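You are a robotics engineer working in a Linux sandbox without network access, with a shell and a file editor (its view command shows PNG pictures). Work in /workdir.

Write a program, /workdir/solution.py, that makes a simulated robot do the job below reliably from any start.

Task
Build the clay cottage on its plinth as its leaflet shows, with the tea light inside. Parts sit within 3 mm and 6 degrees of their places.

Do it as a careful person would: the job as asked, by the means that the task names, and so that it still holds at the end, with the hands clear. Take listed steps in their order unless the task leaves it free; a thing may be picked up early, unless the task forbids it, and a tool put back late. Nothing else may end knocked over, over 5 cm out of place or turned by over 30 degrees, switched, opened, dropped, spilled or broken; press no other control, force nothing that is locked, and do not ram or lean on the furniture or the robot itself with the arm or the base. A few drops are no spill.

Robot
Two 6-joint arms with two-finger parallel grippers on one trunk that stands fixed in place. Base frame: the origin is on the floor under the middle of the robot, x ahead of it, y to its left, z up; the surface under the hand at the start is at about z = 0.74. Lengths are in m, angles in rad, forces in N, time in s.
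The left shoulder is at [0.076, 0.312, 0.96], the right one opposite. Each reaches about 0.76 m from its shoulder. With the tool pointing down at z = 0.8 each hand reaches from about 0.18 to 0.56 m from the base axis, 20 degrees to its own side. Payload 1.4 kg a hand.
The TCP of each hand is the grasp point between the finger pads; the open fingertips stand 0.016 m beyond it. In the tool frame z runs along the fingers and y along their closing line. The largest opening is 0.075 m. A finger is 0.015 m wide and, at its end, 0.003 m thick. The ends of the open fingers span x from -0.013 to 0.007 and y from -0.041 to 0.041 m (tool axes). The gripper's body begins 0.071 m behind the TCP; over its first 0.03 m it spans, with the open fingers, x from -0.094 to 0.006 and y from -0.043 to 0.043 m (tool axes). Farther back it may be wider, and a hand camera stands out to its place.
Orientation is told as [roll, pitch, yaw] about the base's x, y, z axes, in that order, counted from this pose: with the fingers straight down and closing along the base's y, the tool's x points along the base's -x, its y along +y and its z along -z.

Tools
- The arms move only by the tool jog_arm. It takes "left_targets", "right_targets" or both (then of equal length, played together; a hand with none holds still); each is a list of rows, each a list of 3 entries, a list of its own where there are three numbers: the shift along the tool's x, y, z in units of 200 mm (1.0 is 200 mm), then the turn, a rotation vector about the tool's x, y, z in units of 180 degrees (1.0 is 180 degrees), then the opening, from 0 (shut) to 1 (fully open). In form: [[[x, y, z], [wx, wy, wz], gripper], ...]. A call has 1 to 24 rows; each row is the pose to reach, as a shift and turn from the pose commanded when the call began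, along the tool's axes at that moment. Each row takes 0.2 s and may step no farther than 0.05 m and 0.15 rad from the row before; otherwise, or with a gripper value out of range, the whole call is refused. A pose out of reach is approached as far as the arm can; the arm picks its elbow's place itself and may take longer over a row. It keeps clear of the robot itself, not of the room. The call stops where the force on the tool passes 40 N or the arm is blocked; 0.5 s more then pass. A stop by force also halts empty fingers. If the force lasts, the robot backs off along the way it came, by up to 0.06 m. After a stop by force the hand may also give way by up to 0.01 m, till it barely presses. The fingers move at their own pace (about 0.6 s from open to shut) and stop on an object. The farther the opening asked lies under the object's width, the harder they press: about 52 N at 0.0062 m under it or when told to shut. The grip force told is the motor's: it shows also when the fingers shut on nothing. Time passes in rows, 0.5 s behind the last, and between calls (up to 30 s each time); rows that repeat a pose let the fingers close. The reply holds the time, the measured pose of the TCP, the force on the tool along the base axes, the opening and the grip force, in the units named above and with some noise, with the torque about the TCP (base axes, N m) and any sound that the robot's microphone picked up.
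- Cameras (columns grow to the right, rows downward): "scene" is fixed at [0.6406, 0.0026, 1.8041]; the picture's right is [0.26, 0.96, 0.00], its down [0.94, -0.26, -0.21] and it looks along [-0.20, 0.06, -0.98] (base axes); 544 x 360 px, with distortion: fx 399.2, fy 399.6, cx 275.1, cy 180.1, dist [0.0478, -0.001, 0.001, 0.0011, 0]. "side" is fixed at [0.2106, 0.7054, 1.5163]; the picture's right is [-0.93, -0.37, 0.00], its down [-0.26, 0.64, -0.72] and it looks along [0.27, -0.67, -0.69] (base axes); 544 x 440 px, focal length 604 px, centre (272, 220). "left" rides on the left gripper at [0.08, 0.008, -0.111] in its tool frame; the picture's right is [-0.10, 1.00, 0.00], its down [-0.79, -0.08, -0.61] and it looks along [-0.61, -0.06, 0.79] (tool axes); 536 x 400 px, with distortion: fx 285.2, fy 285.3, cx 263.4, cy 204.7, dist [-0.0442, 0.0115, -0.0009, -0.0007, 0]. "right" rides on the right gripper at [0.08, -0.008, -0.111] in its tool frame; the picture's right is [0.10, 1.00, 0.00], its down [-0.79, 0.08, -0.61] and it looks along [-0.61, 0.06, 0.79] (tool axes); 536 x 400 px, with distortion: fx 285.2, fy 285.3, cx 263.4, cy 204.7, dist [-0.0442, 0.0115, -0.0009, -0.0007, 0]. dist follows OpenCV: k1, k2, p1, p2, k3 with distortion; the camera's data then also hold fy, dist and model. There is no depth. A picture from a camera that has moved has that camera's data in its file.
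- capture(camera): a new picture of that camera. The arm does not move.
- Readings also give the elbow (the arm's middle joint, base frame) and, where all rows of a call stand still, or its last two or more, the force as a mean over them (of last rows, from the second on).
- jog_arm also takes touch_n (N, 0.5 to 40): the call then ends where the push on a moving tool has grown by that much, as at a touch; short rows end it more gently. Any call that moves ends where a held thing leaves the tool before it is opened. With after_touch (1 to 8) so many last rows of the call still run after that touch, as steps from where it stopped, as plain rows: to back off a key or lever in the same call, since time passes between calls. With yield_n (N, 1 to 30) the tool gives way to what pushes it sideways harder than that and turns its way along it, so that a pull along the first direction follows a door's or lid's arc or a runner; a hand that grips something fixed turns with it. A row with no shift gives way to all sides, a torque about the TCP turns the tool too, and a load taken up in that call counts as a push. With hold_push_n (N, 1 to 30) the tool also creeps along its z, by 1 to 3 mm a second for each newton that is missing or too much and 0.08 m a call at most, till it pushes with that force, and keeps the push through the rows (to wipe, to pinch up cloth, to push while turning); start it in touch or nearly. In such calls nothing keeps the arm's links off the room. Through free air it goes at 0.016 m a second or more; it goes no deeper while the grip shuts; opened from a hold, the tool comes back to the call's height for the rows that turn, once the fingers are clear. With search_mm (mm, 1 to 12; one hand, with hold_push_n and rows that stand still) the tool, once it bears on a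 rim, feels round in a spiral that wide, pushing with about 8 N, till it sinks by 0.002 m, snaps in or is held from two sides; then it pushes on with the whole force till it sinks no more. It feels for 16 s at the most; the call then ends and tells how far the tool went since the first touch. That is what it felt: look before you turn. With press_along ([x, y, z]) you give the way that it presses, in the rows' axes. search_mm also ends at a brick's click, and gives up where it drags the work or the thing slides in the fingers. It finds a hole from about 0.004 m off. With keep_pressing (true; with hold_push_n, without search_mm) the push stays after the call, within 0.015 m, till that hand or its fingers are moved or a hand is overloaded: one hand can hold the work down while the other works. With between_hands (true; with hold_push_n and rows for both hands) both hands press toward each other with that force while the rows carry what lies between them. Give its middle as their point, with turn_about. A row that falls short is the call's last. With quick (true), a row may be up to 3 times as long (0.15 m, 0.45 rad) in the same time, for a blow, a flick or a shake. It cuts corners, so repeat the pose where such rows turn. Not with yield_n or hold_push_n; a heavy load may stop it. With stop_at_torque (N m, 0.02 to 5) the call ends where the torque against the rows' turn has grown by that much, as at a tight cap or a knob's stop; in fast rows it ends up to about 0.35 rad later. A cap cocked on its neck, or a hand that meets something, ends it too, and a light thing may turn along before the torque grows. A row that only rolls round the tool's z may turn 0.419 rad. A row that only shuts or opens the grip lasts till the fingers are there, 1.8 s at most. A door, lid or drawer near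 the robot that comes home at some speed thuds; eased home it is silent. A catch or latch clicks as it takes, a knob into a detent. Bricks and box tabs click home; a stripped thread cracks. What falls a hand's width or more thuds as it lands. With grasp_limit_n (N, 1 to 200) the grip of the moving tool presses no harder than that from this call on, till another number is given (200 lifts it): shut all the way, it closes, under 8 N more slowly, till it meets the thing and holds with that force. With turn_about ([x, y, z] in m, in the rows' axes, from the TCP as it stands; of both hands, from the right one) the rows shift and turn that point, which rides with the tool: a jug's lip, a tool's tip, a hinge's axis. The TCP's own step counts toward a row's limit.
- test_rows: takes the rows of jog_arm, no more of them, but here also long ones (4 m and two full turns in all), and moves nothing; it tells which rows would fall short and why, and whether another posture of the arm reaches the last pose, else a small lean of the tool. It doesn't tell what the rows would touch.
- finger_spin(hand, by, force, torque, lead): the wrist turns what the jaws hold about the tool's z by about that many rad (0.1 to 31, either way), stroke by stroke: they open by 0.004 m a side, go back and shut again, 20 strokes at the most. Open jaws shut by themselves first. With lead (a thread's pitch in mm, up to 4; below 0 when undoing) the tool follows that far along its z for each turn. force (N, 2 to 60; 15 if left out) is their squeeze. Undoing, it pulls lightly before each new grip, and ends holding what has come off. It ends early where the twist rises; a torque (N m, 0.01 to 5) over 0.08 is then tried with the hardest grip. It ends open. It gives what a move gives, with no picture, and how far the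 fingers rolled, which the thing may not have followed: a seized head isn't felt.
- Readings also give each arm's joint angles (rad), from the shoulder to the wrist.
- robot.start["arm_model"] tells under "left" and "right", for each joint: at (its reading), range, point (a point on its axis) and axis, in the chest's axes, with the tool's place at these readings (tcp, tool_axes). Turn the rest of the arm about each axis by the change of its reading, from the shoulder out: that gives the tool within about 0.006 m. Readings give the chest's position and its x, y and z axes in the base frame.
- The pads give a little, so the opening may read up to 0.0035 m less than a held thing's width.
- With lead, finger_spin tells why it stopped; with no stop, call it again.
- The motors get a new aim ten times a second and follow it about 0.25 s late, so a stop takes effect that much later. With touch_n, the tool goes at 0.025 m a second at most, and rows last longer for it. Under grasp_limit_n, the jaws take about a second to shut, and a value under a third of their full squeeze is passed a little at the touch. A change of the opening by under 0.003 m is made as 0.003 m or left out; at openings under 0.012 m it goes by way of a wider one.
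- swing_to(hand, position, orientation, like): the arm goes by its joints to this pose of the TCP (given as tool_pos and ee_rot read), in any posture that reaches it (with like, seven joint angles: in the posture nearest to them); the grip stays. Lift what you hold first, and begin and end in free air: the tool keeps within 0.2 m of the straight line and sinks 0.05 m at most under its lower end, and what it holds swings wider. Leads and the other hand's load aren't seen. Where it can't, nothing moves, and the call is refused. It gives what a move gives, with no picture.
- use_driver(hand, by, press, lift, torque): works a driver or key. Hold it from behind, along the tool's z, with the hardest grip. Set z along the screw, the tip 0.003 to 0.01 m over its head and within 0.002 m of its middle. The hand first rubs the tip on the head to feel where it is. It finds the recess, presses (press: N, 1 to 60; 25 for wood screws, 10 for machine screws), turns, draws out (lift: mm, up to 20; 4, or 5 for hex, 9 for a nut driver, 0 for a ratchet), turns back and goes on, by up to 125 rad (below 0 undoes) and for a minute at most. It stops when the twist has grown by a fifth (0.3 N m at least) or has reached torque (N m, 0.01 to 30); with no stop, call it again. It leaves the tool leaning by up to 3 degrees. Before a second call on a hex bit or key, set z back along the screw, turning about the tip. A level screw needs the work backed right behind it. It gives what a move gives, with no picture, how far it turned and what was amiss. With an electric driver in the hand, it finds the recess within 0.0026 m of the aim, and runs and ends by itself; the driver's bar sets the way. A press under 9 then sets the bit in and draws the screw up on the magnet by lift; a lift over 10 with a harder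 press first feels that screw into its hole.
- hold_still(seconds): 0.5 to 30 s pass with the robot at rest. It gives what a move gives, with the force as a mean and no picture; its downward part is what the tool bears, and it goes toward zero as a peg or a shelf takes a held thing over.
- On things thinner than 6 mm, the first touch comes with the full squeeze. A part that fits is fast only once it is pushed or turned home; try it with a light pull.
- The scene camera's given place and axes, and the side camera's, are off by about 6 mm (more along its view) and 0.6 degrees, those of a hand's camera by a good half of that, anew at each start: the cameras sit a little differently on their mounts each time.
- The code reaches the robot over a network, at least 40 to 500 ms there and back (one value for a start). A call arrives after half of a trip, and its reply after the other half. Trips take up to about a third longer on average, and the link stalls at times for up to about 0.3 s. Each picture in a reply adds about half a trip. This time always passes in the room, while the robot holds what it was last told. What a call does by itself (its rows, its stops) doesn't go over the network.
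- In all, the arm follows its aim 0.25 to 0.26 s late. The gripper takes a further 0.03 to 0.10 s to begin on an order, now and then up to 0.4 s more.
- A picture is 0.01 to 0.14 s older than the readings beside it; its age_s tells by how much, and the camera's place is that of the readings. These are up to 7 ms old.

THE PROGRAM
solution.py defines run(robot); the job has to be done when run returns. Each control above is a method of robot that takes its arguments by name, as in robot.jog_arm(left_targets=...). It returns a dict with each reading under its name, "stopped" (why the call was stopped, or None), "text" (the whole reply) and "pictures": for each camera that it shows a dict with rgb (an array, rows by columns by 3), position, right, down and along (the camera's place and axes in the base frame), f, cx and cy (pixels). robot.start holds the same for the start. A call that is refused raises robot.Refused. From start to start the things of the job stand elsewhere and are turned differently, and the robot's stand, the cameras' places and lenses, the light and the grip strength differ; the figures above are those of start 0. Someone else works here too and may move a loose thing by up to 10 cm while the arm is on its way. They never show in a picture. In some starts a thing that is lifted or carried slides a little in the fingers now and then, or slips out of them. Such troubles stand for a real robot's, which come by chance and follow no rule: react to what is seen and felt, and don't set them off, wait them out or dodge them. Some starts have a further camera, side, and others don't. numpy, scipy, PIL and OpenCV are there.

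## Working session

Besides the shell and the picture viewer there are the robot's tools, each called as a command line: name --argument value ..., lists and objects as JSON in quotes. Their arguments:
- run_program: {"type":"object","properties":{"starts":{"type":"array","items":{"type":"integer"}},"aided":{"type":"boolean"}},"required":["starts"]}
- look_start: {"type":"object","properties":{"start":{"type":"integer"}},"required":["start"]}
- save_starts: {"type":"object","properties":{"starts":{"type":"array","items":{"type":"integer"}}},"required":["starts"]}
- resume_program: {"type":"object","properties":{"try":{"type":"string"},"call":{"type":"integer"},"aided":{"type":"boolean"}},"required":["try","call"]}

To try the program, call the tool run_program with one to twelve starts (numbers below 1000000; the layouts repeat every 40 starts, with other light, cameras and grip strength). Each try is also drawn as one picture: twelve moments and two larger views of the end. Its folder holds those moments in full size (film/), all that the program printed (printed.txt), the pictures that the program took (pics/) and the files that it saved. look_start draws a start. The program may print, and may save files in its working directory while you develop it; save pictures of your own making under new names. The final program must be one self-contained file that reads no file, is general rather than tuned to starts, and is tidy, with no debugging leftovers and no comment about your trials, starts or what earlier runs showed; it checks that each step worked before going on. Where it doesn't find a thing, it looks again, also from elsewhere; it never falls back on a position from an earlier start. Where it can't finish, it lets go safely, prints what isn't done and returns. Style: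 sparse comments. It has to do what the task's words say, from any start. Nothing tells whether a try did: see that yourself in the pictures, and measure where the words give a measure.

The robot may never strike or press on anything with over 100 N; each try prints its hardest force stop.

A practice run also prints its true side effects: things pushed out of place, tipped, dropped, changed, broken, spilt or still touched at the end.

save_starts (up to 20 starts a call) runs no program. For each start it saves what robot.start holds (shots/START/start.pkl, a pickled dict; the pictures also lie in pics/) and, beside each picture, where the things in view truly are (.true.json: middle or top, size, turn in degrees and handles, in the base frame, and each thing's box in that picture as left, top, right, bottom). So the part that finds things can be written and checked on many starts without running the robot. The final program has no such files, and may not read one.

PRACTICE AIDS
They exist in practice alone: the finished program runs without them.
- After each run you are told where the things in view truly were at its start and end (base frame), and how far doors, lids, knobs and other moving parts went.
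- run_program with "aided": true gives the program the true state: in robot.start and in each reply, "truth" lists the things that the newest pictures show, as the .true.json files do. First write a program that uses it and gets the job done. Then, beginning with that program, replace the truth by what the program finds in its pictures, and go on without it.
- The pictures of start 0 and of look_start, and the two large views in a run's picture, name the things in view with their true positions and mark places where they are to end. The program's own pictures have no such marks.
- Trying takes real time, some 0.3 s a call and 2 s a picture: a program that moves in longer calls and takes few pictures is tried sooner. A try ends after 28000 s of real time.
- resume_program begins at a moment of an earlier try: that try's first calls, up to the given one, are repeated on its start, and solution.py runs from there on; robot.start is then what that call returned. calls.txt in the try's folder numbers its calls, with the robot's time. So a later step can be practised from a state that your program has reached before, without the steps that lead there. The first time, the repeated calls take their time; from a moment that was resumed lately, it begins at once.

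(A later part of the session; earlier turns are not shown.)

```bash
cd /workdir && cat src/f_scene.py src/g_hand.py src/h_plan.py
```

```text
# ---------------------------------------------------------------- the table

STILL, NUDGED, SHOVED = spread(0.03, 0.03), spread(2, 2.5), spread(7, 9)
IN_SLOT = spread((0.7, 0.7, 0.4), (1.5, 0.5, 0.7))
IN_FINGERS = [spread((0.25, 0.1, 0.25), (0.15, 0.3, 0.15)), spread((2.5, 0.4, 2.5), (1, 3, 1)), spread((7, 0.5, 7), (1, 12, 1))]


def camera_pose(picture):
    u, _, v = np.linalg.svd(np.c_[picture['right'], picture['down'], picture['along']])
    return pose(picture['position'], u @ v)


class World:
    """The things on the table, the hands and the cameras."""

    def __init__(self, robot):
        self.robot, self.filter = robot, Filter()
        self.rng = np.random.default_rng(0)
        self.things = {name: Frame(self.filter, name, MODELS[name.rstrip(' 12')]) for name in ['plinth', *STORE, *PARTS]}
        self.plinth = self.things['plinth']
        for board, slots in STORE.items():
            for name, local in slots.items():
                self[name].put(self[board], local, IN_SLOT)
        self.hands = [Hand(self, side) for side in SIGN]
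        self.overhead = Frame(self.filter, 'scene')
        self.overhead.put(None, camera_pose(robot.start['pictures']['scene']), spread((4, 4, 8), 0.45))
        self.top, self.leaflets, self.clutter = None, [], []

    def __getitem__(self, name):
        return self.things[name]

    def other(self, hand):
        return self.hands[hand is self.hands[0]]

    def bodies(self):
        return [body for body in (*self.things.values(), *self.leaflets, *self.clutter, Block(STAND, np.eye(4))) if body.known]

    def crowd(self, ignore=(), extra=()):
        return Crowd([body for body in (*self.bodies(), *extra) if body not in ignore])

    def view(self, hand=None):
        camera = hand.camera if hand else self.overhead
        picture = self.robot.capture(camera=camera.name)['pictures'][camera.name]
        screens = [Block(STAND, np.eye(4))]
        for h in self.hands:
            if h is hand:
                h.tool.read(solve_joints(h.s, camera_pose(picture) @ inv(camera_mount(h.s)))[0])
            screens += [h.body] if h is hand else h.shape()
        return View(camera, picture, [*self.things.values(), *self.leaflets], screens)

    def look(self, hand=None):
        """Takes a picture and fits all that should show in it, the larger things first."""
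        view = self.view(hand)
        view.found = collections.defaultdict(Match)
        held = [h.held for h in self.hands]
        for thing in sorted(filter(view.pixels, self.things.values()), key=lambda thing: (thing in held, -view.pixels(thing))):
            if thing in held:
                spreads = IN_FINGERS
            elif thing.name in PARTS:
                spreads = [STILL, NUDGED, SHOVED]
            else:
                spreads = [sd * (1, 1, 0.1, 0.05, 0.05, 0.5) for sd in (STILL, NUDGED, SHOVED)]
            view.found[thing] = view.follow(thing, spreads)
        return view

    def floor(self, point):
        """The height of whatever a loose part would lie on there."""
        for thing in self.things.values():
            if thing.known and thing.name not in PARTS and np.all(np.abs(app(inv(thing.T), point)[:2]) < thing.model.verts.max(0)[:2]):
                return thing.T[2, 3]
        return TABLE

    def unseen(self, view, see_through=()):
        """The pixels that lie off the table, or are taken by what is known."""
        view.render()
        taken = np.isin(view.item, [k for k, body in enumerate(view.shown) if body not in see_through])
        return (cv2.dilate(np.uint8(taken), np.ones((5, 5))) > 0) | (cv2.dilate(np.uint8(view.over(self.top)), np.ones((7, 7))) == 0)

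    def survey(self):
        """Learns from above where the table ends and what stands on it, the large things first."""
        self.leaflets = []
        view = self.view()
        self.top = view.table_top()
        for name in 'plinth', *STORE:
            self.spot(view, self[name])
        self.leaflets = list(view.leaflets(self.unseen(view)))
        view.bodies += self.leaflets
        self.clutter = view.clutter(self.unseen(view), 0.075)
        view.bodies += self.clutter
        for name in 'tea light', 'roof 1', 'roof 2':
            self.spot(view, self[name])
        self.clutter += view.clutter(self.unseen(view), 0.03)
        return view

    def spot(self, view, thing):
        """Searches a picture for a thing that is missing and stands upright on the table."""
        if thing.known:
            return True
        stored = {self[name]: local for name, local in STORE.get(thing.name, {}).items() if self[name].parent is thing}
        group = [(thing.model, np.eye(4))] + [(part.model, local) for part, local in stored.items()]
        attitudes = [rz(angle * DEG) for angle in np.arange(0, 360, 360 if thing.kind in ROUND else 7.5)]
        score, T = view.search(group, attitudes, self.unseen(view), lambda point: TABLE)
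        if score < 0.42:
            return False
        thing.put(None, T, spread((60, 60, 0.7), (0.15, 0.15, 20)))
        thing.seen_at(T, view.camera, spread((4, 4, 30), (10, 10, 4)))
        view.stale = True
        view.follow(thing, [STILL])
        return True


# ---------------------------------------------------------------- moving

CRUISE = TABLE + 0.1


class Trouble(Exception):
    """A step did not go as planned."""


def lifted(q, by):
    """The arm drawn up at the shoulder, with the hand keeping its lean as far as it can."""
    q = q.copy()
    q[1] -= by
    q[3] = min(q[3] + by, UPPER[3] - 0.1)
    return q


def hand_shape(T, opening):
    return [Block(gripper_at(round(opening * 1e4)), T), Block(WRIST, T)]


def arm_shape(s, q, opening):
    frames = links(s, q)
    return hand_shape(frames[-1], opening) + [Block(model, frames[j]) for j, model in LIMBS.items()]


class Hand:
    """One arm with its gripper and camera. Poses are true ones unless they are called orders."""

    def __init__(self, world, side):
        self.world, self.robot, self.side, self.s = world, world.robot, side, SIGN[side]
        start = self.robot.start
        self.tool = Tool(world.filter, self.s, np.delete(start[side + '_joint angles'], 2))
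        self.camera = Frame(world.filter, side)
        self.camera.put(self.tool, camera_mount(self.s), spread((2, 2, 4), 0.25))
        self.body = Frame(world.filter, 'gripper', GRIPPER)
        self.body.put(self.tool, np.eye(4), spread(0.03, 0.01))
        self.held, self.width = None, 0.0
        self.note(start)
        self.order, self.grip = self.read_pose(), self.opening
        self.home = tool_pose(shoulder(self.s) + rz(self.s * 55 * DEG) @ (0.3, 0, 0.03), self.s * 55 * DEG, 10 * DEG)

    def note(self, reply):
        self.tool.read(np.delete(reply[self.side + '_joint angles'], 2))
        self.opening = reply[self.side + '_grip_width']
        self.body.model = gripper_at(round(self.opening * 1e4))

    @property
    def T(self):
        return self.tool.T

    def shape(self):
        return arm_shape(self.s, self.tool.q, self.opening)

    def read_pose(self):
        return links(self.s, self.tool.reading)[-1]

    def order_for(self, q):
        return links(self.s, self.tool.reading_for(q))[-1]

    def joints_for(self, T):
        q, room = solve_joints(self.s, T)
        if room < -0.1:
            raise Trouble(f"a pose is out of the {self.side} arm's reach")
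        return q

    def send(self, orders, grips=None, **options):
        """Plays orders as rows. Returns whether all of them ran."""
        grips = grips or [self.grip] * len(orders)
        for first in range(0, len(orders), 24):
            batch = list(zip(orders, grips))[first:first + 24]
            steps = [(log(inv(self.order) @ T), grip) for T, grip in batch]
            rows = [[(d[:3] / 0.2).tolist(), (d[3:] / np.pi).tolist(), float(np.clip(grip / FULL_OPENING, 0, 1))] for d, grip in steps]
            try:
                reply = self.robot.jog_arm(**{self.side + '_targets': rows}, **options)
            except self.robot.Refused as refusal:
                raise Trouble(f'the {self.side} arm refused a move: {refusal}') from None
            self.note(reply)
            self.order, self.grip = batch[-1]
            if reply['stopped'] or 'out of reach' in reply['text']:
                self.order = self.read_pose()
                return False
        return True

    def towards(self, goals, step):
        """Orders that lead through the goals in straight lines."""
        orders = [self.order]
        for goal in goals:
            origin, gap = orders[-1], log(inv(orders[-1]) @ goal)
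            n = int(max(norm(gap[:3]) / step, norm(gap[3:]) / min(0.13, 5 * step))) + 1
            orders += [between(origin, goal, (k + 1) / n) for k in range(n)]
        return orders[1:]

    def go(self, *poses, step=0.02, rest=0, **options):
        orders = self.towards([self.order_for(self.joints_for(T)) for T in poses], step)
        return self.send(orders + orders[-1:] * rest, **options)

        self.send([self.order], [opening])

    def route(self, goal, margin=0.02):
        """Joint waypoints to a posture, over everything that stands in the way."""
        start, rng = self.tool.q, self.world.rng
        crowd = self.world.crowd([self.held], self.world.other(self).shape())
        unknown = Crowd([], CRUISE - margin)

        def room(q):
            gripper, wrist, _, *limbs = arm_shape(self.s, q, self.opening)
            blocks = [gripper, wrist, *limbs] + ([Block(self.held.model, gripper.T @ self.held.local)] if self.held else [])
            return gripper.T[:3, 3], np.array([crowd.room(blocks), unknown.room(blocks)])

        ends = [room(start), room(goal)]

        @functools.lru_cache(maxsize=None)
        def free(a, b):
            way = np.linspace(a, b, int(np.abs(np.subtract(a, b)) @ (20, 20, 16, 10, 10, 5)) + 2)
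            for at, left in map(room, rng.permutation(way)):
                needed = np.minimum(*[had - 0.003 + np.array([0.15, 0.3]) * norm(at - end) for end, had in ends])
                if np.any(left < needed.clip(max=margin)):
                    return False
            return True

        lifts = sorted(itertools.product((0, 0.1, 0.2, 0.35, 0.5), repeat=2), key=lambda pair: sum(pair) + max(pair))
        ways = [(start, lifted(start, up), lifted(goal, down), goal) for up, down in lifts]
        for _ in range(60):
            via = lifted(start + rng.uniform(0, 1, 6) * (goal - start) + rng.normal(0, 0.25, 6), rng.uniform(0.1, 0.7))
            up, down = rng.choice((0, 0.1, 0.2, 0.35), 2)
            ways.append((start, lifted(start, up), via.clip(LOWER + 0.3, UPPER - 0.3), lifted(goal, down), goal))
        for way in ways:
            if all(free(tuple(a), tuple(b)) for a, b in zip(way, way[1:]) if norm(b - a) > 0):
                return way

    def travel(self, T, grip=None):
        """Goes to a pose in free air by a planned route; the other arm makes way if it has to."""
        goal, other = self.joints_for(T), self.world.other(self)
        if T is not self.home and not other.held and Crowd(other.shape(), 0).room(arm_shape(self.s, goal, self.opening)) < 0.015:
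            other.park()
        way = self.route(goal)
        if way is None and T is not self.home and not other.held:
            other.park()
            way = self.route(goal)
        if way is None:
            raise Trouble(f'there is no free way for the {self.side} arm')
        goals = [self.order_for(q) for a, b in zip(way, way[1:]) if norm(b - a) > 0
                 for q in np.linspace(a, b, int(np.abs(b - a) @ (14, 14, 12, 8, 8, 7) / 1.5) + 2)[1:]]
        orders = self.towards(goals or [self.order], 0.04)
        grips = [self.grip if grip is None or k < len(orders) - 3 else grip for k in range(len(orders))]
        if not self.send(orders, grips) and norm(self.T[:3, 3] - T[:3, 3]) > 0.02:
            raise Trouble(f'the {self.side} arm was stopped on its way')

    def over(self, T, least):
        """A pose at least that far over another, at cruising height where the arm reaches so far."""
        inward = np.r_[(shoulder(self.s) - T[:3, 3])[:2], 0]
        rise = max(least, CRUISE + 0.02 - T[2, 3] + (0.05 if self.held else 0))
        for height, pull in itertools.product(np.linspace(rise, least, 4), (0, 0.015, 0.03, -0.02)):
            above = shifted(raised(T, height), inward / norm(inward) * pull)
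            if solve_joints(self.s, above)[1] > 0.03 and self.world.crowd([self.held]).room(hand_shape(above, self.opening)) > 0.015:
                return above
        return raised(T, least)

    def park(self):
        if norm(log(inv(self.T) @ self.home) * (1, 1, 1, 0.1, 0.1, 0.1)) > 0.06:
            self.travel(self.home)


# ---------------------------------------------------------------- choosing grasps and viewpoints

# Per kind, in millimetres and degrees: the point between the pads, the closing line's heading,
# the width there, how far the TCP stays behind that point, and a cost for the less sure holds.
GABLE_PINCHES = [(0, 0, 68, 0, 8, 0, 0), (16, 0, 57, 0, 8, 0, 0.3), (-16, 0, 57, 0, 8, 0, 0.3)]
PINCHES = {
    'plinth': [(x, y, -3.5, yaw + flip, width, 11.5, cost) for flip in (0, 180)
               for x, y, yaw, width, cost in [(0, 12, 0, 56.4, 0), (0, 12, 90, 59.2, 0), (0, 58.5, 0, 19, 0.5), (54, -55, 0, 26.1, 0.7)]],
    'tea light': [(0, 0, 12, 0, 38, 10, 0), (0, 0, 14, 0, 38, 11, 0.2)],
    'doorway gable': GABLE_PINCHES,
    'window gable': GABLE_PINCHES,
    'wall': [(x, 0, z, 0, 8, 0, abs(x) / 60 + (z - 45) / 40) for x in (0, -12, 12) for z in (45, 52)],
    'fence': [(x, 0, 30, 0, 7, 1, abs(x) / 50) for x in (0, -11, 11)],
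    'door': [(0, 0, 38, 0, 7, 0, 0)],
    'roof': [(2, 0, 15, yaw, 20, 10.5, 0) for yaw in (0, 180)] + [(0, 0, 7.5, yaw, 48.4, 11.5, 1.5) for yaw in (90, 270)],
    'ridge': [(0, y, 16.5, 90, 22, 9, abs(y) / 50) for y in (0, -20, 20)],
    'chimney': [(0, 0, 24, 0, 18.5, 8, 0)],
    'poplar': [(0, 0, 38, 0, 24.5, 6, 0)],
    'round tree': [(0, 0, 26, 0, 32, 7, 0)],
}
# The heights over its place at which a part may catch on the way down.
GATES = {'tea light': [0.005], 'wall': [0.065, 0.008], 'roof': [0.0], 'ridge': [0.009], 'poplar': [0.01], 'round tree': [0.01]}
TAKE_GAP, LEAVE_GAP, STROKE = 0.013, 0.008, 0.045
HOPELESS = 6.0
Plan = collections.namedtuple('Plan', 'cost hand width take leave')


def gates(kind):
    return GATES.get(kind, [0.008])


def symmetry(kind):
    return np.array([spot(0, 0, 0, yaw) for yaw in range(0, 360, 20 if kind in ROUND else 360 if kind in ('roof', 'plinth') else 180)])


@functools.lru_cache(maxsize=None)
def grasps(kind):
    """Tool poses in the part's frame, with their widths and costs."""
    itself = Crowd([] if kind == 'plinth' else [Block(MODELS[kind], np.eye(4))], -1)
    found = [(spot(x, y, z, yaw) @ tool_pose((0, 0, 0), pitch=pitch * DEG) @ spot(0, 0, -depth), width * MM, cost)
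             for x, y, z, yaw, width, depth, cost in PINCHES[kind] for pitch in range(-60, 61, 10)]
    return tuple(map(np.array, zip(*[(G, width, cost) for G, width, cost in found if itself.room(hand_shape(G, width + 0.004)) > 0])))


def strain(s, tools, stroke):
    """What it costs an arm to hold tool poses and to rise from them."""
    room = np.minimum(solve_joints(s, tools)[1], solve_joints(s, raised(tools, stroke))[1] + 0.04)
    lean = ((np.arcsin(-tools[..., 2, 0].clip(-1, 1)) - 10 * DEG) / (50 * DEG)) ** 2 + tools[..., 2, 1] ** 2
    return np.where(room > 0.07, lean + 1.5 * (1 - room / 0.3).clip(0) ** 2, np.inf)


class Stand:
    """A part at one pose, with each grasp in each of the part's symmetric turns."""

    def __init__(self, kind, T, bodies, gap, stroke=STROKE):
        self.G, self.widths, self.base_costs = grasps(kind)
        self.turns, self.T, self.gap, self.stroke = symmetry(kind), T, gap, stroke
        self.tools = T @ self.turns @ self.G[:, None]
        flat = [body for body in bodies if body.model.mats[0] in (LAWN, WOOD)]
        self.flat, self.tall = Crowd(flat), Crowd([body for body in bodies if body not in flat], 0)
        self.closeness = np.full(self.tools.shape[:2], np.nan)

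    def costs(self, move=np.eye(4)):
        """Per arm, grasp and turn, with the part and its surroundings moved as given."""
        strains = np.array([strain(s, move @ self.tools, self.stroke) for s in SIGN.values()])
        for g, k in np.argwhere(np.isfinite(strains).any(0) & np.isnan(self.closeness)):
            low, high = (hand_shape(raised(self.tools[g, k], h), self.widths[g] + self.gap) for h in (0, 0.02))
            room = self.tall.room(low + high) if self.flat.room(low) > 0.0004 else 0
            self.closeness[g, k] = 2 * np.exp(-room / 0.003) + 0.4 * np.exp(-room / 0.015) if room > 0.0012 else np.inf
        return strains + np.nan_to_num(self.closeness, nan=np.inf, posinf=np.inf)


def best_plan(world, source, target, noise=0.0):
    """The cheapest grasp that suits both stands."""
    takes, leaves = source.costs(), target.costs()
    total = takes.min(2) + leaves.min(2) + source.base_costs + world.rng.uniform(0, noise, takes.shape[:2])
    h, g = np.unravel_index(total.argmin(), total.shape)
    take = source.turns[takes[h, g].argmin()] @ source.G[g]
    leave = target.T @ target.turns[leaves[h, g].argmin()] @ source.G[g] @ inv(take)
    return Plan(total[h, g], world.hands[h], source.widths[g], take, leave)


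def finished_before(name):
    """The parts that may be on the plinth when this one comes, at their places."""
    step = next(k for k, names in enumerate(STEPS) if name in names)
    earlier = [other for names in STEPS[:step + 1] for other in names if other != name]
    return [(other.rstrip(' 12'), PLACES[other.rstrip(' 12')][other.endswith('2')]) for other in earlier]


def viewpoint(world, hands, points, distance, steepness, ignore=(), busy=(), across=np.zeros(3)):
    """A hand, and a pose from which its camera sees the points from about that far and that steeply."""
    rng, n, target = world.rng, 4000, points.mean(0)
    options = []
    for hand in hands:
        T = np.tile(np.eye(4), (n, 1, 1))
        T[:, :3, :3] = Rotation.from_euler('xyz', rng.uniform((-25, -45, -180), (25, 20, 180), (n, 3)), degrees=True).as_matrix() @ DOWN
        seen = rng.uniform((-0.5, -0.55, 1), (0.5, -0.15, 1), (n, 3))
        seen *= (rng.uniform(0.85, 1.6, n) * distance / norm(seen))[:, None]
        T[:, :3, 3] = target - np.einsum('nij,nj->ni', T[:, :3, :3], app(hand.camera.local, seen))
        T[0], seen[0] = hand.T, app(inv(hand.camera.T), target)
        eyes = (T @ hand.camera.local)[:, :3, 3]
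        rays = (target - eyes) / norm(seen)[:, None]
        q, room = solve_joints(hand.s, T)
        cost = ((np.arcsin(-rays[:, 2]) - steepness) / (20 * DEG)) ** 2 + 2 * np.abs(np.log(norm(seen) / distance)) + 1.5 * np.abs(rays @ across)
        cost += 0.1 * norm(q - hand.tool.q) + 0.5 * np.abs(seen[:, 0] / seen[:, 2]) - 0.4 * (np.arange(n) == 0)
        usable = (room > 0.12) & (T[:, 2, 3] > CRUISE + 0.02) & (np.abs(seen[:, 0]) < 0.55 * seen[:, 2]) & (np.abs(seen[:, 1] / seen[:, 2] + 0.35) < 0.25)
        options += [(cost[k], hand, T[k], q[k], eyes[k]) for k in np.flatnonzero(usable)]
    crowd, screens = world.crowd(extra=busy), world.crowd(ignore, busy)
    best = np.inf, None, None
    for cost, hand, T, q, eye in sorted(options, key=lambda option: option[0]):
        if cost > best[0]:
            break
        lines = points + np.linspace(0.04, 0.85, 45)[:, None, None] * (eye - points)
        cost += 4 * np.mean(screens.distances(lines.reshape(-1, 3)).reshape(45, -1).min(0) < 0)
        if cost < best[0]:
            gripper, wrist, _, *limbs = arm_shape(hand.s, q, FULL_OPENING)
            if crowd.room([gripper, wrist, *limbs]) > 0.028:
                best = cost, hand, T
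    return best[1:]
```

```bash
cd /workdir && cat src/i_job.py dev_live.py oracle.py
```

```text
# ---------------------------------------------------------------- the job

HOVER = 0.003
PECKS = np.array([(0, 0), (0, 0), (0, 0), (0, 1), (0, -1), (1, 0), (-1, 0), (0, 0)]) * 0.8 * MM
GROUND = Block(None, np.eye(4))


def landmarks(model, T, below=np.inf):
    points = model.points[model.points[:, 2] < below]
    return app(T, points[::1 + len(points) // 16])


class Job:
    def __init__(self, robot):
        self.world = World(robot)
        self.hands, self.plinth = self.world.hands, self.world.plinth
        self.parts = [self.world[name] for name in PARTS]

    # ------------------------------------------------------------ finding

    def free_hands(self):
        return [hand for hand in self.hands if not hand.held]

    def look_at(self, points, distance=0.24, steepness=50 * DEG, hands=None, **options):
        hand, T = viewpoint(self.world, hands or self.free_hands(), points, distance, steepness, **options)
        if hand is None:
            raise Trouble('no camera can be brought to see the place')
        if norm(log(inv(hand.T) @ T)) > 1e-6:
            hand.travel(T, FULL_OPENING)
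        return self.world.look(hand)

    def inspect(self, thing):
        """Whether a close look shows the thing where it is thought to be."""
        across = np.zeros(3)
        for _ in range(3):
            view = self.look_at(landmarks(thing.model, thing.T), 0.2 + thing.model.radius / 2, ignore=[thing], across=across)
            if thing.kind == 'roof' and thing.parent is None:
                view.found[thing] = view.follow(thing, [NUDGED], [thing.local, thing.local @ spot(0, 0, 0, 180)], 1)
            if view.found[thing].good or view.found[thing].absent:
                return view.found[thing].good
            across = view.camera.T[:3, 2] * (2, 2, 0)
        return False

    def views_of_table(self):
        for hand in self.free_hands():
            hand.park()
        yield self.world.look()
        for x, y in itertools.product((0.38, 0.56), (0, 0.22, -0.22)):
            yield self.look_at(np.array([[x, y, TABLE + 0.03]]), 0.34, 65 * DEG)

    def locate(self, thing):
        """Makes sure where a thing is, searching the table if it isn't where it was."""
        if thing.known and self.inspect(thing):
            return
        if thing.parent:
            self.locate(thing.parent)
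            if self.inspect(thing):
                return
        thing.parent = thing.local = None
        for view in self.views_of_table():
            if self.world.spot(view, thing) and self.inspect(thing):
                return
            thing.local = None
        raise Trouble(f'the {thing.kind} is nowhere to be seen')

    def get_bearings(self):
        """Finds everything, and lets each arm learn its errors by seeing the plinth from several postures."""
        world = self.world
        for hand in self.hands:
            hand.park()
        world.survey()
        if not self.plinth.known:
            self.locate(self.plinth)
        for hand in self.hands:
            across = np.zeros(3)
            for distance, steepness, opening in (0.32, 65, FULL_OPENING), (0.26, 50, 0.03), (0.24, 60, FULL_OPENING):
                view = self.look_at(landmarks(self.plinth.model, self.plinth.T), distance, steepness * DEG, [hand], ignore=[self.plinth], across=across)
                view.follow(hand.body, [0 * STILL])
                across = view.camera.T[:3, 2] * (2, 2, 0)
            hand.park()
        for thing in world.things.values():
            if thing.parent is None:
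                self.locate(thing)

    # ------------------------------------------------------------ planning

    def places(self, part):
        """The part's free places, each as the thing it rests on and the pose there."""
        if part.kind == 'chimney':
            return [(self.world['ridge'], inv(PLACES['ridge'][0]) @ PLACES['chimney'][0])]
        twins = [other for other in self.parts if other.kind == part.kind and other is not part and other.known]
        return [(self.plinth, place) for place in PLACES[part.kind]
                if all(norm((self.plinth.T @ place - twin.T)[:3, 3]) > 0.012 for twin in twins)]

    def misplacement(self, part):
        """The distance and the angle from the nearest of the part's places."""
        errors = []
        for place, S in itertools.product(PLACES[part.kind], symmetry(part.kind)):
            E = inv(self.plinth.T @ place @ S) @ part.T
            angle = np.arccos(min(E[2, 2], 1)) if part.kind in ROUND else norm(log(E)[3:])
            middle = part.model.middle * (0, 0, 1)
            errors.append((norm(app(E, middle) - middle), angle))
        return min(errors, key=lambda error: error[0] + 0.03 * error[1])

    def seated(self, part):
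        return part.known and part.parent is self.plinth and np.all(np.less(self.misplacement(part), (2.4 * MM, 4.5 * DEG)))

    def stand(self, part, T=None, gap=TAKE_GAP, stroke=STROKE):
        bodies = [body for body in self.world.bodies() if body is not part]
        return Stand(part.kind, part.T if T is None else T, bodies, gap, stroke)

    def berth(self, part, T):
        return self.stand(part, T, LEAVE_GAP, max(STROKE, gates(part.kind)[0] + 0.012))

    def direct_plan(self, part, noise):
        source = self.stand(part)
        plans = [(best_plan(self.world, source, self.berth(part, base.T @ place), noise), base) for base, place in self.places(part)]
        return min(plans, key=lambda pair: pair[0].cost)

    def clear_for(self, thing, T, margin):
        """Whether a thing would stand on the table at that pose without touching anything."""
        riders = [body for body in self.world.things.values() if body is thing or body.parent is thing and body.known]
        crowd, sides = self.world.crowd(riders), ConvexHull(self.world.top).equations
        crowd.floor = 0
        overhang = (app(T, thing.model.verts)[:, :2] @ sides[:, :2].T + sides[:, 2]).max()
        return overhang < 0.01 and crowd.room([Block(body.model, T @ inv(thing.T) @ body.T) for body in riders]) > margin - thing.model.fuzz

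    def relay_plan(self, part):
        """A move to a free spot on the table from which the part can be taken to its place."""
        source, rng = self.stand(part), self.world.rng
        alone = Stand(part.kind, part.T, [], TAKE_GAP)
        takes = source.costs().min(2) + source.base_costs
        leaves = np.min([self.berth(part, base.T @ place).costs().min(2) for base, place in self.places(part)], 0) + source.base_costs
        spots = []
        for x, y, yaw in rng.uniform((0.26, -0.34, -np.pi), (0.56, 0.34, np.pi), (400, 3)):
            T = pose((x, y, part.T[2, 3] - self.world.floor(part.T[:3, 3]) + TABLE), rz(yaw) @ part.T[:3, :3])
            there = alone.costs(T @ inv(part.T)).min(2)
            spots.append(((takes + there).min() + (there + leaves).min() + norm(T[:3, 3] - part.T[:3, 3]), T))
        for cost, T in sorted(spots, key=lambda pair: pair[0]):
            if np.isfinite(cost) and self.clear_for(part, T, 0.03):
                target = self.stand(part, T)
                plan = best_plan(self.world, source, target)
                if np.isfinite(plan.cost + (target.costs().min(2) + leaves).min()):
                    return plan
        raise Trouble(f'no grasp brings the {part.kind} to its place')

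    def effort(self, part):
        """How hard the part is to bring to its place, as a function of how it and the plinth are moved."""
        source = self.stand(part)
        bodies = [self.plinth] + [Block(MODELS[kind], self.plinth.T @ place) for kind, place in finished_before(part.name)]
        target = Stand(part.kind, self.plinth.T @ PLACES[part.kind][part.name.endswith('2')], bodies, LEAVE_GAP, max(STROKE, gates(part.kind)[0] + 0.012))
        dearest = 2.5 if part.kind in ('tea light', 'roof') else HOPELESS
        takes, leaves = source.costs().min(2), target.costs().min(2)

        def cost(thing, move):
            first = source.costs(move).min(2) if thing is part.parent else takes
            second = target.costs(move).min(2) if thing is self.plinth else leaves
            return (first.clip(max=dearest) + second.clip(max=HOPELESS) + source.base_costs).min()
        return cost

    def bring_near(self, thing):
        """Slides the plinth or a board to where the arms manage its parts, if they don't where it is."""
        rng = self.world.rng
        efforts = [self.effort(part) for part in self.parts if part.known and not self.seated(part) and thing in (self.plinth, part.parent)]
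        now = [effort(thing, np.eye(4)) for effort in efforts]
        if max(now, default=0) < 4:
            return
        options = []
        for shift, angle in zip(rng.normal(0, 0.05, (300, 2)), rng.normal(0, 20 * DEG, 300) * (thing is self.plinth)):
            inward = (0.36, 0.3 * (thing is not self.plinth) * np.sign(thing.T[1, 3])) - thing.T[:2, 3]
            shift = shift + inward * rng.uniform(0, 0.8)
            T = shifted(thing.T @ pose(R=rz(angle)), (*shift, 0))
            if all(self.clear_for(thing, between(thing.T, T, share), 0.01 * share) for share in (1, 0.6, 0.3)):
                costs = np.array([effort(thing, T @ inv(thing.T)) for effort in efforts])
                options.append((costs.sum() + costs.max() + (10 if thing is self.plinth else 40) * norm(shift) + abs(angle), T))
        for cost, T in sorted(options, key=lambda pair: pair[0])[:12]:
            if cost < sum(now) + max(now) and self.slide(thing, T):
                return

    # ------------------------------------------------------------ handling

    def see(self, hand, thing):
        if not self.world.look(hand).found[thing].good:
            raise Trouble(f'the {thing.kind} is not where it was')

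    def grasp(self, part, plan, gap=TAKE_GAP):
        hand = plan.hand
        hand.travel(hand.over(part.T @ plan.take, STROKE), plan.width + gap)
        self.see(hand, part)
        for height in STROKE, 0.022:
            hand.go(raised(part.T @ plan.take, height))
            self.see(hand, part)
        for _ in range(3):
            hand.go(raised(part.T @ plan.take, -0.001), step=0.008)
            self.world.look(hand)
            if norm(log(inv(part.T @ plan.take) @ hand.T)[:3]) < 0.0025:
                break
        hand.set_grip(0)
        if not -0.005 < hand.opening - plan.width < 0.003:
            self.release(hand, plan.width + gap)
            raise Trouble(f'the fingers missed the {part.kind}')

    def release(self, hand, opening):
        hand.set_grip(opening)
        hand.go(raised(hand.T, 0.015), hand.over(hand.T, STROKE), step=0.012)

    def slide(self, thing, T):
        """Drags the plinth by its grooves, or a board by a part that stands in it. Returns whether a grasp allowed it."""
        move, options = T @ inv(thing.T), []
        for handle in [thing] if thing is self.plinth else [part for part in self.parts if part.parent is thing]:
            stand = self.stand(handle, gap=0.006 if handle is thing else TAKE_GAP)
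            total = stand.costs() + stand.costs(move) + stand.base_costs[:, None] + 15 * norm(handle.local[:2, 3]) * (handle is not thing)
            h, g, k = np.unravel_index(total.argmin(), total.shape)
            options.append((Plan(total[h, g, k], self.hands[h], stand.widths[g], stand.turns[k] @ stand.G[g], None), handle, stand.gap))
        if not options or np.isinf(min(plan.cost for plan, _, _ in options)):
            return False
        plan, handle, gap = min(options, key=lambda option: option[0].cost)
        hand = plan.hand
        self.grasp(handle, plan, gap)
        in_hand, height = inv(hand.T) @ thing.T, hand.T[2, 3]
        hand.go(raised(T @ inv(in_hand), -0.001), step=0.008, rest=2)
        hand.order = hand.read_pose()
        now = hand.T @ in_hand
        thing.put(None, pose((*now[:2, 3], T[2, 3]), rz(heading(now))), spread((3, 3, 0.5), (0.1, 0.1, 3)))
        self.release(hand, plan.width + gap)
        self.locate(thing)
        return True

    def pick(self, part, plan):
        hand = plan.hand
        self.grasp(part, plan)
        offset = log(inv(hand.T) @ part.T @ plan.take) * (1, 0, 1, 0, 1, 0)
        part.put(hand.tool, exp(offset) @ inv(plan.take), spread((1, 0.3, 1), (0.6, 1.5, 0.6)))
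        hand.held, hand.width = part, plan.width
        hand.go(raised(hand.T, 0.02), raised(hand.T, STROKE), step=0.01)
        self.check_hold(hand)
        hand.go(hand.over(hand.T, 0))

    def check_hold(self, hand):
        part = hand.held
        if hand.opening < hand.width - 0.005:
            hand.held = part.parent = part.local = None
            raise Trouble(f'the {part.kind} slipped out of the fingers')
        return self.world.look(hand)

    def place(self, hand, base, place):
        """Lowers the held part to a pose on a base, trying anew wherever it catches, and lets go."""
        world, part = self.world, hand.held
        stops = [0.0] if base is GROUND else gates(part.kind)

        def goal(height, aside=(0, 0)):
            return base.T @ place @ pose((*aside, height)) @ inv(part.local)

        def height():
            return app(inv(base.T @ place) @ part.T, (0, 0, 0))[2]

        def watch():
            self.check_hold(hand)
            if watcher:
                world.look(watcher)

        hand.travel(hand.over(goal(stops[0]), 0.02))
        if self.check_hold(hand).found[base].absent:
            raise Trouble(f'the {base.kind} is not where it was')
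        busy = [block for h in (0, stops[0] + STROKE) for block in arm_shape(hand.s, hand.joints_for(goal(h)), hand.opening)] + hand.shape()
        points = landmarks(part.model, base.T @ place @ pose((0, 0, stops[-1] + HOVER)), 0.025)
        watcher, T = viewpoint(world, [world.other(hand)], points, 0.24, 30 * DEG, [part], busy, (goal(0) @ hand.camera.local)[:3, 2] * (1.5, 1.5, 0))
        if watcher:
            watcher.travel(T, FULL_OPENING)
        hand.go(goal(stops[0] + 0.015))
        watch()
        upslope = np.array([-0.0025 if part.kind == 'roof' and base is not GROUND else 0, 0])
        for stop in stops:
            for aside in PECKS:
                hand.go(goal(stop + HOVER, aside + upslope), step=0.008)
                watch()
                depth = stop - 0.012 if stop > 0.02 else -0.004
                hand.go(goal(depth, aside + upslope), goal(depth, aside - upslope), step=0.003)
                watch()
                if height() < max(stop - 0.005, 0.002):
                    break
            else:
                hand.go(goal(stops[0] + 0.02), step=0.008)
                raise Trouble(f'the {part.kind} does not go into its place')
        part.hand_to(None if base is GROUND else self.plinth, spread(0.7, 1))
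        hand.held = None
        self.release(hand, hand.width + LEAVE_GAP)
        if not any([world.look(h).found[part].good for h in (hand, watcher) if h]):
            self.locate(part)

    # ------------------------------------------------------------ the whole

    def advance(self, part, noise):
        """Takes the next step that brings a part to its place."""
        if not part.known:
            self.locate(part)
        plan, base = self.direct_plan(part, noise)
        if plan.cost > HOPELESS:
            plan, base = self.relay_plan(part), GROUND
        place = inv(base.T) @ plan.leave
        self.pick(part, plan)
        self.place(plan.hand, base, place)

    def build(self):
        self.get_bearings()
        stood = {board: self.world[board].T for board in STORE}
        for name in 'slotted board', 'peg board', 'plinth':
            self.bring_near(self.world[name])
        for part in self.parts:
            for attempt in range(4):
                if self.seated(part):
                    break
                try:
                    self.advance(part, 0.5 * attempt)
                except Trouble as trouble:
                    print('Trouble:', trouble)
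                    if any(hand.held for hand in self.hands):
                        raise
                    self.locate(part)
            if part.name == 'window gable' and norm((self.world['slotted board'].T - stood['slotted board'])[:3, 3]) > 0.03:
                self.slide(self.world['slotted board'], stood['slotted board'])
        for hand in self.hands:
            hand.park()


def run(robot):
    job = Job(robot)
    job.build()


import pickle,time,traceback
np.set_printoptions(precision=1,suppress=True,linewidth=250)
_F=[None];_S=[];_N=[3];_T=[0];_TR=[None];_J=[None]
def say(*a):
    if _F[0] is None: _F[0]=open('log.txt','w')
    print('%4.0f'%_T[0],*a,file=_F[0],flush=True)
def mmdeg(T): return '[%s]'%' '.join('%.1f'%v for v in log(T)*[1e3,1e3,1e3,57.3,57.3,57.3])
SHORT={'slotted board':'SB','peg board':'PB','plinth':'PL','tea light':'tea','doorway gable':'gD','window gable':'gW','wall 1':'w1','wall 2':'w2','roof 1':'r1','roof 2':'r2','round tree':'rnd','chimney':'chi','poplar':'pop','fence':'fen','ridge':'rid'}
def sn(b): return SHORT.get(b.name,b.name)
def near_place(w,p):
    pl=[w.plinth.T@a@S for a in PLACES[p.kind] for S in symmetry(p.kind)]
    E=min((inv(T)@p.T for T in pl),key=lambda E:norm(log(E)*[30,30,10,1,1,1]))
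    return E
class _R:
    def __init__(s,r): s.r=r;s.start=r.start;s.Refused=r.Refused
    def capture(s,**k):
        r=s.r.capture(**k);_N[0]+=1;_TR[0]=r.get('truth');return r
    def __getattr__(s,n):
        def f(**k):
            try: r=getattr(s.r,n)(**k)
            except s.Refused as e: say('REFUSED',str(e)[:200]);raise
            _T[0]=r.get('t',_T[0]);s.last=r
            if r.get('stopped') or any(x in r['text'] for x in('reach','sound','heard','thud','click','crack')): say('TEXT',r.get('stopped'),[l for l in r['text'].splitlines() if not l.startswith(('left_','right_','chest','t:'))])
            return r
        return f
def _state(w):
    nm=lambda o:None if o is None else o.name if isinstance(o,Frame) else 'tool%d'%o.s
    return dict(P=np.float32(w.filter.P),frames={o.name+str(k):(nm(o.parent),o.local) for k,o in enumerate(w.filter.owners) if isinstance(o,Frame)},
      tools=[{k:v for k,v in vars(h.tool).items() if k!='filter'} for h in w.hands],hands=[(h.opening,nm(h.held),getattr(h.camera,'cloth',None)) for h in w.hands],top=w.top)
_look=World.look
def look(w,hand=None):
    st=_state(w);t0=time.process_time();before={b:(b.parent,b.local) for b in w.things.values() if b.known};v=_look(w,hand)
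    _S.append(dict(n=_N[0],side=hand.side if hand else 'scene',before=st,after={k:x for k,x in _state(w).items() if k!='P'},truth=_TR[0]))
    j=_J[0];focus=[b for b in v.found if b is j.focus or b is j.focus.parent or b is w.plinth or (not v.found[b].good and v.found[b].edges>=30)]
    out=['%s:%d/%.2f/%.2f'%(sn(b),v.found[b].edges,v.found[b].fit,v.found[b].fill) for b in focus]
    for b,(par,loc) in before.items():
        d=log(inv(loc)@b.local)
        if norm(d[:3])>0.0015 or norm(d[3:])>0.035: out.append('MOVED %s%s'%(sn(b),mmdeg(inv(loc)@b.local)))
    p=j.focus;e=''
    if p.known and p.name in PARTS and w.plinth.known and norm(near_place(w,p)[:3,3])<0.1: e='at'+mmdeg(near_place(w,p))
    elif p.known and j.plan and not j.plan.hand.held and hand is j.plan.hand: e='to'+mmdeg(inv(p.T@j.plan.take)@hand.T)
    f=w.robot.last.get((j.plan.hand.side if j.plan else 'left')+'_ft_force') if hasattr(w.robot,'last') else ''
    say('  #%d'%_N[0],hand.side[0].upper() if hand else 'S',e,f,*out,'%.1fs'%(time.process_time()-t0))
    return v
World.look=look
def _wrap(name,before=None,after=None):
    g=getattr(Job,name)
    def h(j,*a,**k):
        if before: before(j,*a)
        try: r=g(j,*a,**k)
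        except Trouble as t:
            if not hasattr(t,'said'): t.said=1;say('TROUBLE in',name,t)
            raise
        if after: after(j,r,*a)
        return r
    setattr(Job,name,h)
def _pit(T): return round(np.arcsin(-T[2,0])*57.3)
def _grasp(j,p,plan,*a):
    j.focus,j.plan=p,plan;say('GRASP',p.name,plan.hand.side,'cost %.1f pitch %d'%(plan.cost,_pit(p.T@plan.take)),(p.T[:3,3]*1e3).round(),'take',(plan.take[:3,3]*1e3).round())
def _loc(j,t): j.focus,j.plan=t,None;say('LOCATE',t.name,t.known)
_wrap('grasp',_grasp,lambda j,r,p,plan,*a:say('  gripped %.1f of %.1f'%(plan.hand.opening*1e3,plan.width*1e3)))
_wrap('locate',_loc,lambda j,r,t:say('  found',t.name,(t.T[:3,3]*1e3).round(),round(heading(t.T)*57.3)))
_wrap('place',lambda j,h,b,p:say('PLACE',h.held.name,'in hand',mmdeg(j.plan.take@h.held.local) if j.plan else ''),lambda j,r,h,b,p:say('DONE',j.focus.name,mmdeg(near_place(j.world,j.focus)),j.seated(j.focus)))
_wrap('slide',lambda j,t,T:say('SLIDE',t.name,((T-t.T)[:2,3]*1e3).round(),round(log(inv(t.T)@T)[5]*57.3)))
_wrap('relay_plan',lambda j,p:say('RELAY',p.name))
_wrap('release',lambda j,h,o:say('  release'))
_wrap('advance')
_init=Job.__init__
def init(j,robot): _init(j,robot);_J[0]=j;j.focus,j.plan=j.plinth,None
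Job.__init__=init
_run=run
def run(robot):
    t0=time.time()
    try: _run(_R(robot))
    except Exception: say(traceback.format_exc());print(traceback.format_exc()[-300:])
    j=_J[0];say('END real %.0f cpu %.0f'%(time.time()-t0,time.process_time()),[p.name for p in j.parts if not j.seated(p)])
    pickle.dump(_S,open('log.pkl','wb'))
# planning-only dry run: perfect arms, no pictures after the survey
import os;os.environ['OMP_NUM_THREADS']=os.environ['OPENBLAS_NUM_THREADS']='1'
exec(open('dev2.py').read())
for f in ['src/h_plan.py','src/i_job.py']: exec(compile(open('/workdir/'+f).read(),f,'exec'))
cv2.setNumThreads(1)
import traceback
class Dry(Still):
    def __init__(s,n): super().__init__(n);s.t=0;s.looks=0;s.calls=0
def send(h,orders,grips=None,**o):
    r=h.robot;r.calls+=1;r.t+=0.2*len(orders)+0.9
    q,room=solve_joints(h.s,np.array(orders))
    if room.min()<-0.15: LOG.append('!unreach %.2f'%room.min())
    h.order=orders[-1];h.tool.read(q[-1]);h.grip=(grips or [h.grip])[-1];h.opening=h.grip if h.grip>0 else h.expect;h.body.model=gripper_at(round(h.opening*1e4));return True
Hand.send=send
class FV:
    def __init__(s,c): s.camera=c;s.found=collections.defaultdict(lambda:Match(100,1,500,1))
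    def follow(s,*a): return Match(100,1,500,1)
def look(w,hand=None): w.robot.looks+=1;return FV(hand.camera if hand else w.overhead)
World.look=look
_survey=World.survey
def survey(w):
    q=[h.tool.reading for h in w.hands]
    for h in w.hands: h.tool.read(np.delete(w.robot.start[h.side+'_joint angles'],2))
    _survey(w)
    for h,a in zip(w.hands,q): h.tool.read(a)
    seen=set();it=titems(w.robot.n)
    for k,T in it:
        if k in('plinth','slotted board','peg board','tea light','roof'):
            n=k if k!='roof' else 'roof 2' if 'roof 1' in seen else 'roof 1';seen.add(n);w[n].put(None,T,STILL)
    for b,sl in STORE.items():
        if b not in seen:
            for k,T in it:
                if k in sl: w[b].put(None,T@inv(sl[k]),STILL)
    w.clutter=[c for c in w.clutter if all(norm((app(c.T,c.model.middle)-w[n].T[:3,3])[:2])>0.09 for n in w.things if w[n].known)]
World.survey=survey
def wrap(name,f):
    g=getattr(Job,name)
    def h(j,*a,**k):
        f(j,*a);return g(j,*a,**k)
    setattr(Job,name,h)
def pit(T): return round(np.arcsin(-T[2,0])*57.3)
def lg(j,part,plan,*a):
    plan.hand.expect=plan.width-0.001
    LOG.append('%s:%s%.1f/%d%s'%(part.name[:3]+part.name[-1],plan.hand.side[0].upper(),plan.cost,pit(part.T@plan.take),'' if plan.leave is None or pit(plan.leave@plan.take)==pit(part.T@plan.take) else '>%d'%pit(plan.leave@plan.take)))
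wrap('grasp',lg)
wrap('slide',lambda j,t,T:LOG.append('SLIDE %s %s %d'%(t.name[:4],((T-t.T)[:2,3]*1e3).round().astype(int).tolist(),log(inv(t.T)@T)[5]*57.3)))
wrap('relay_plan',lambda j,p:LOG.append('RELAY'))
_vp=viewpoint
def viewpoint(w,hands,points,*a,**k):
    h,T=_vp(w,hands,points,*a,**k)
    if len(a)>3:
        d=(T@h.camera.local)[:3,3]-points.mean(0) if h else None
        LOG.append('(w%d,%d)'%(norm(d)*100,np.arcsin(d[2]/norm(d))*57.3) if h else '(NOWATCH)')
    return h,T
def release(j,hand,opening,_r=Job.release):
    for p in j.parts:
        if p.parent is j.plinth: p.local=min((pl@S for pl in PLACES[p.kind] for S in symmetry(p.kind)),key=lambda T:norm(log(inv(T)@p.local)*[30,30,30,1,1,1]))
        elif p.parent is None and p.known: p.local[2,3]=TABLE
    _r(j,hand,opening)
Job.release=release
if __name__=='__main__':
  for n in eval(sys.argv[1]):
    LOG=[];t0=time.time();r=Dry(n);r.n=n;j=Job(r)
    try: j.build();res='OK' if all(map(j.seated,j.parts)) else 'UNSEATED'
    except Trouble as e: res='FAIL '+str(e)
    except Exception: res=traceback.format_exc()
    print(n,res,'cpu %.0f sim %.0f looks %d calls %d'%(time.time()-t0,r.t,r.looks,r.calls),' '.join(LOG),flush=True)
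```

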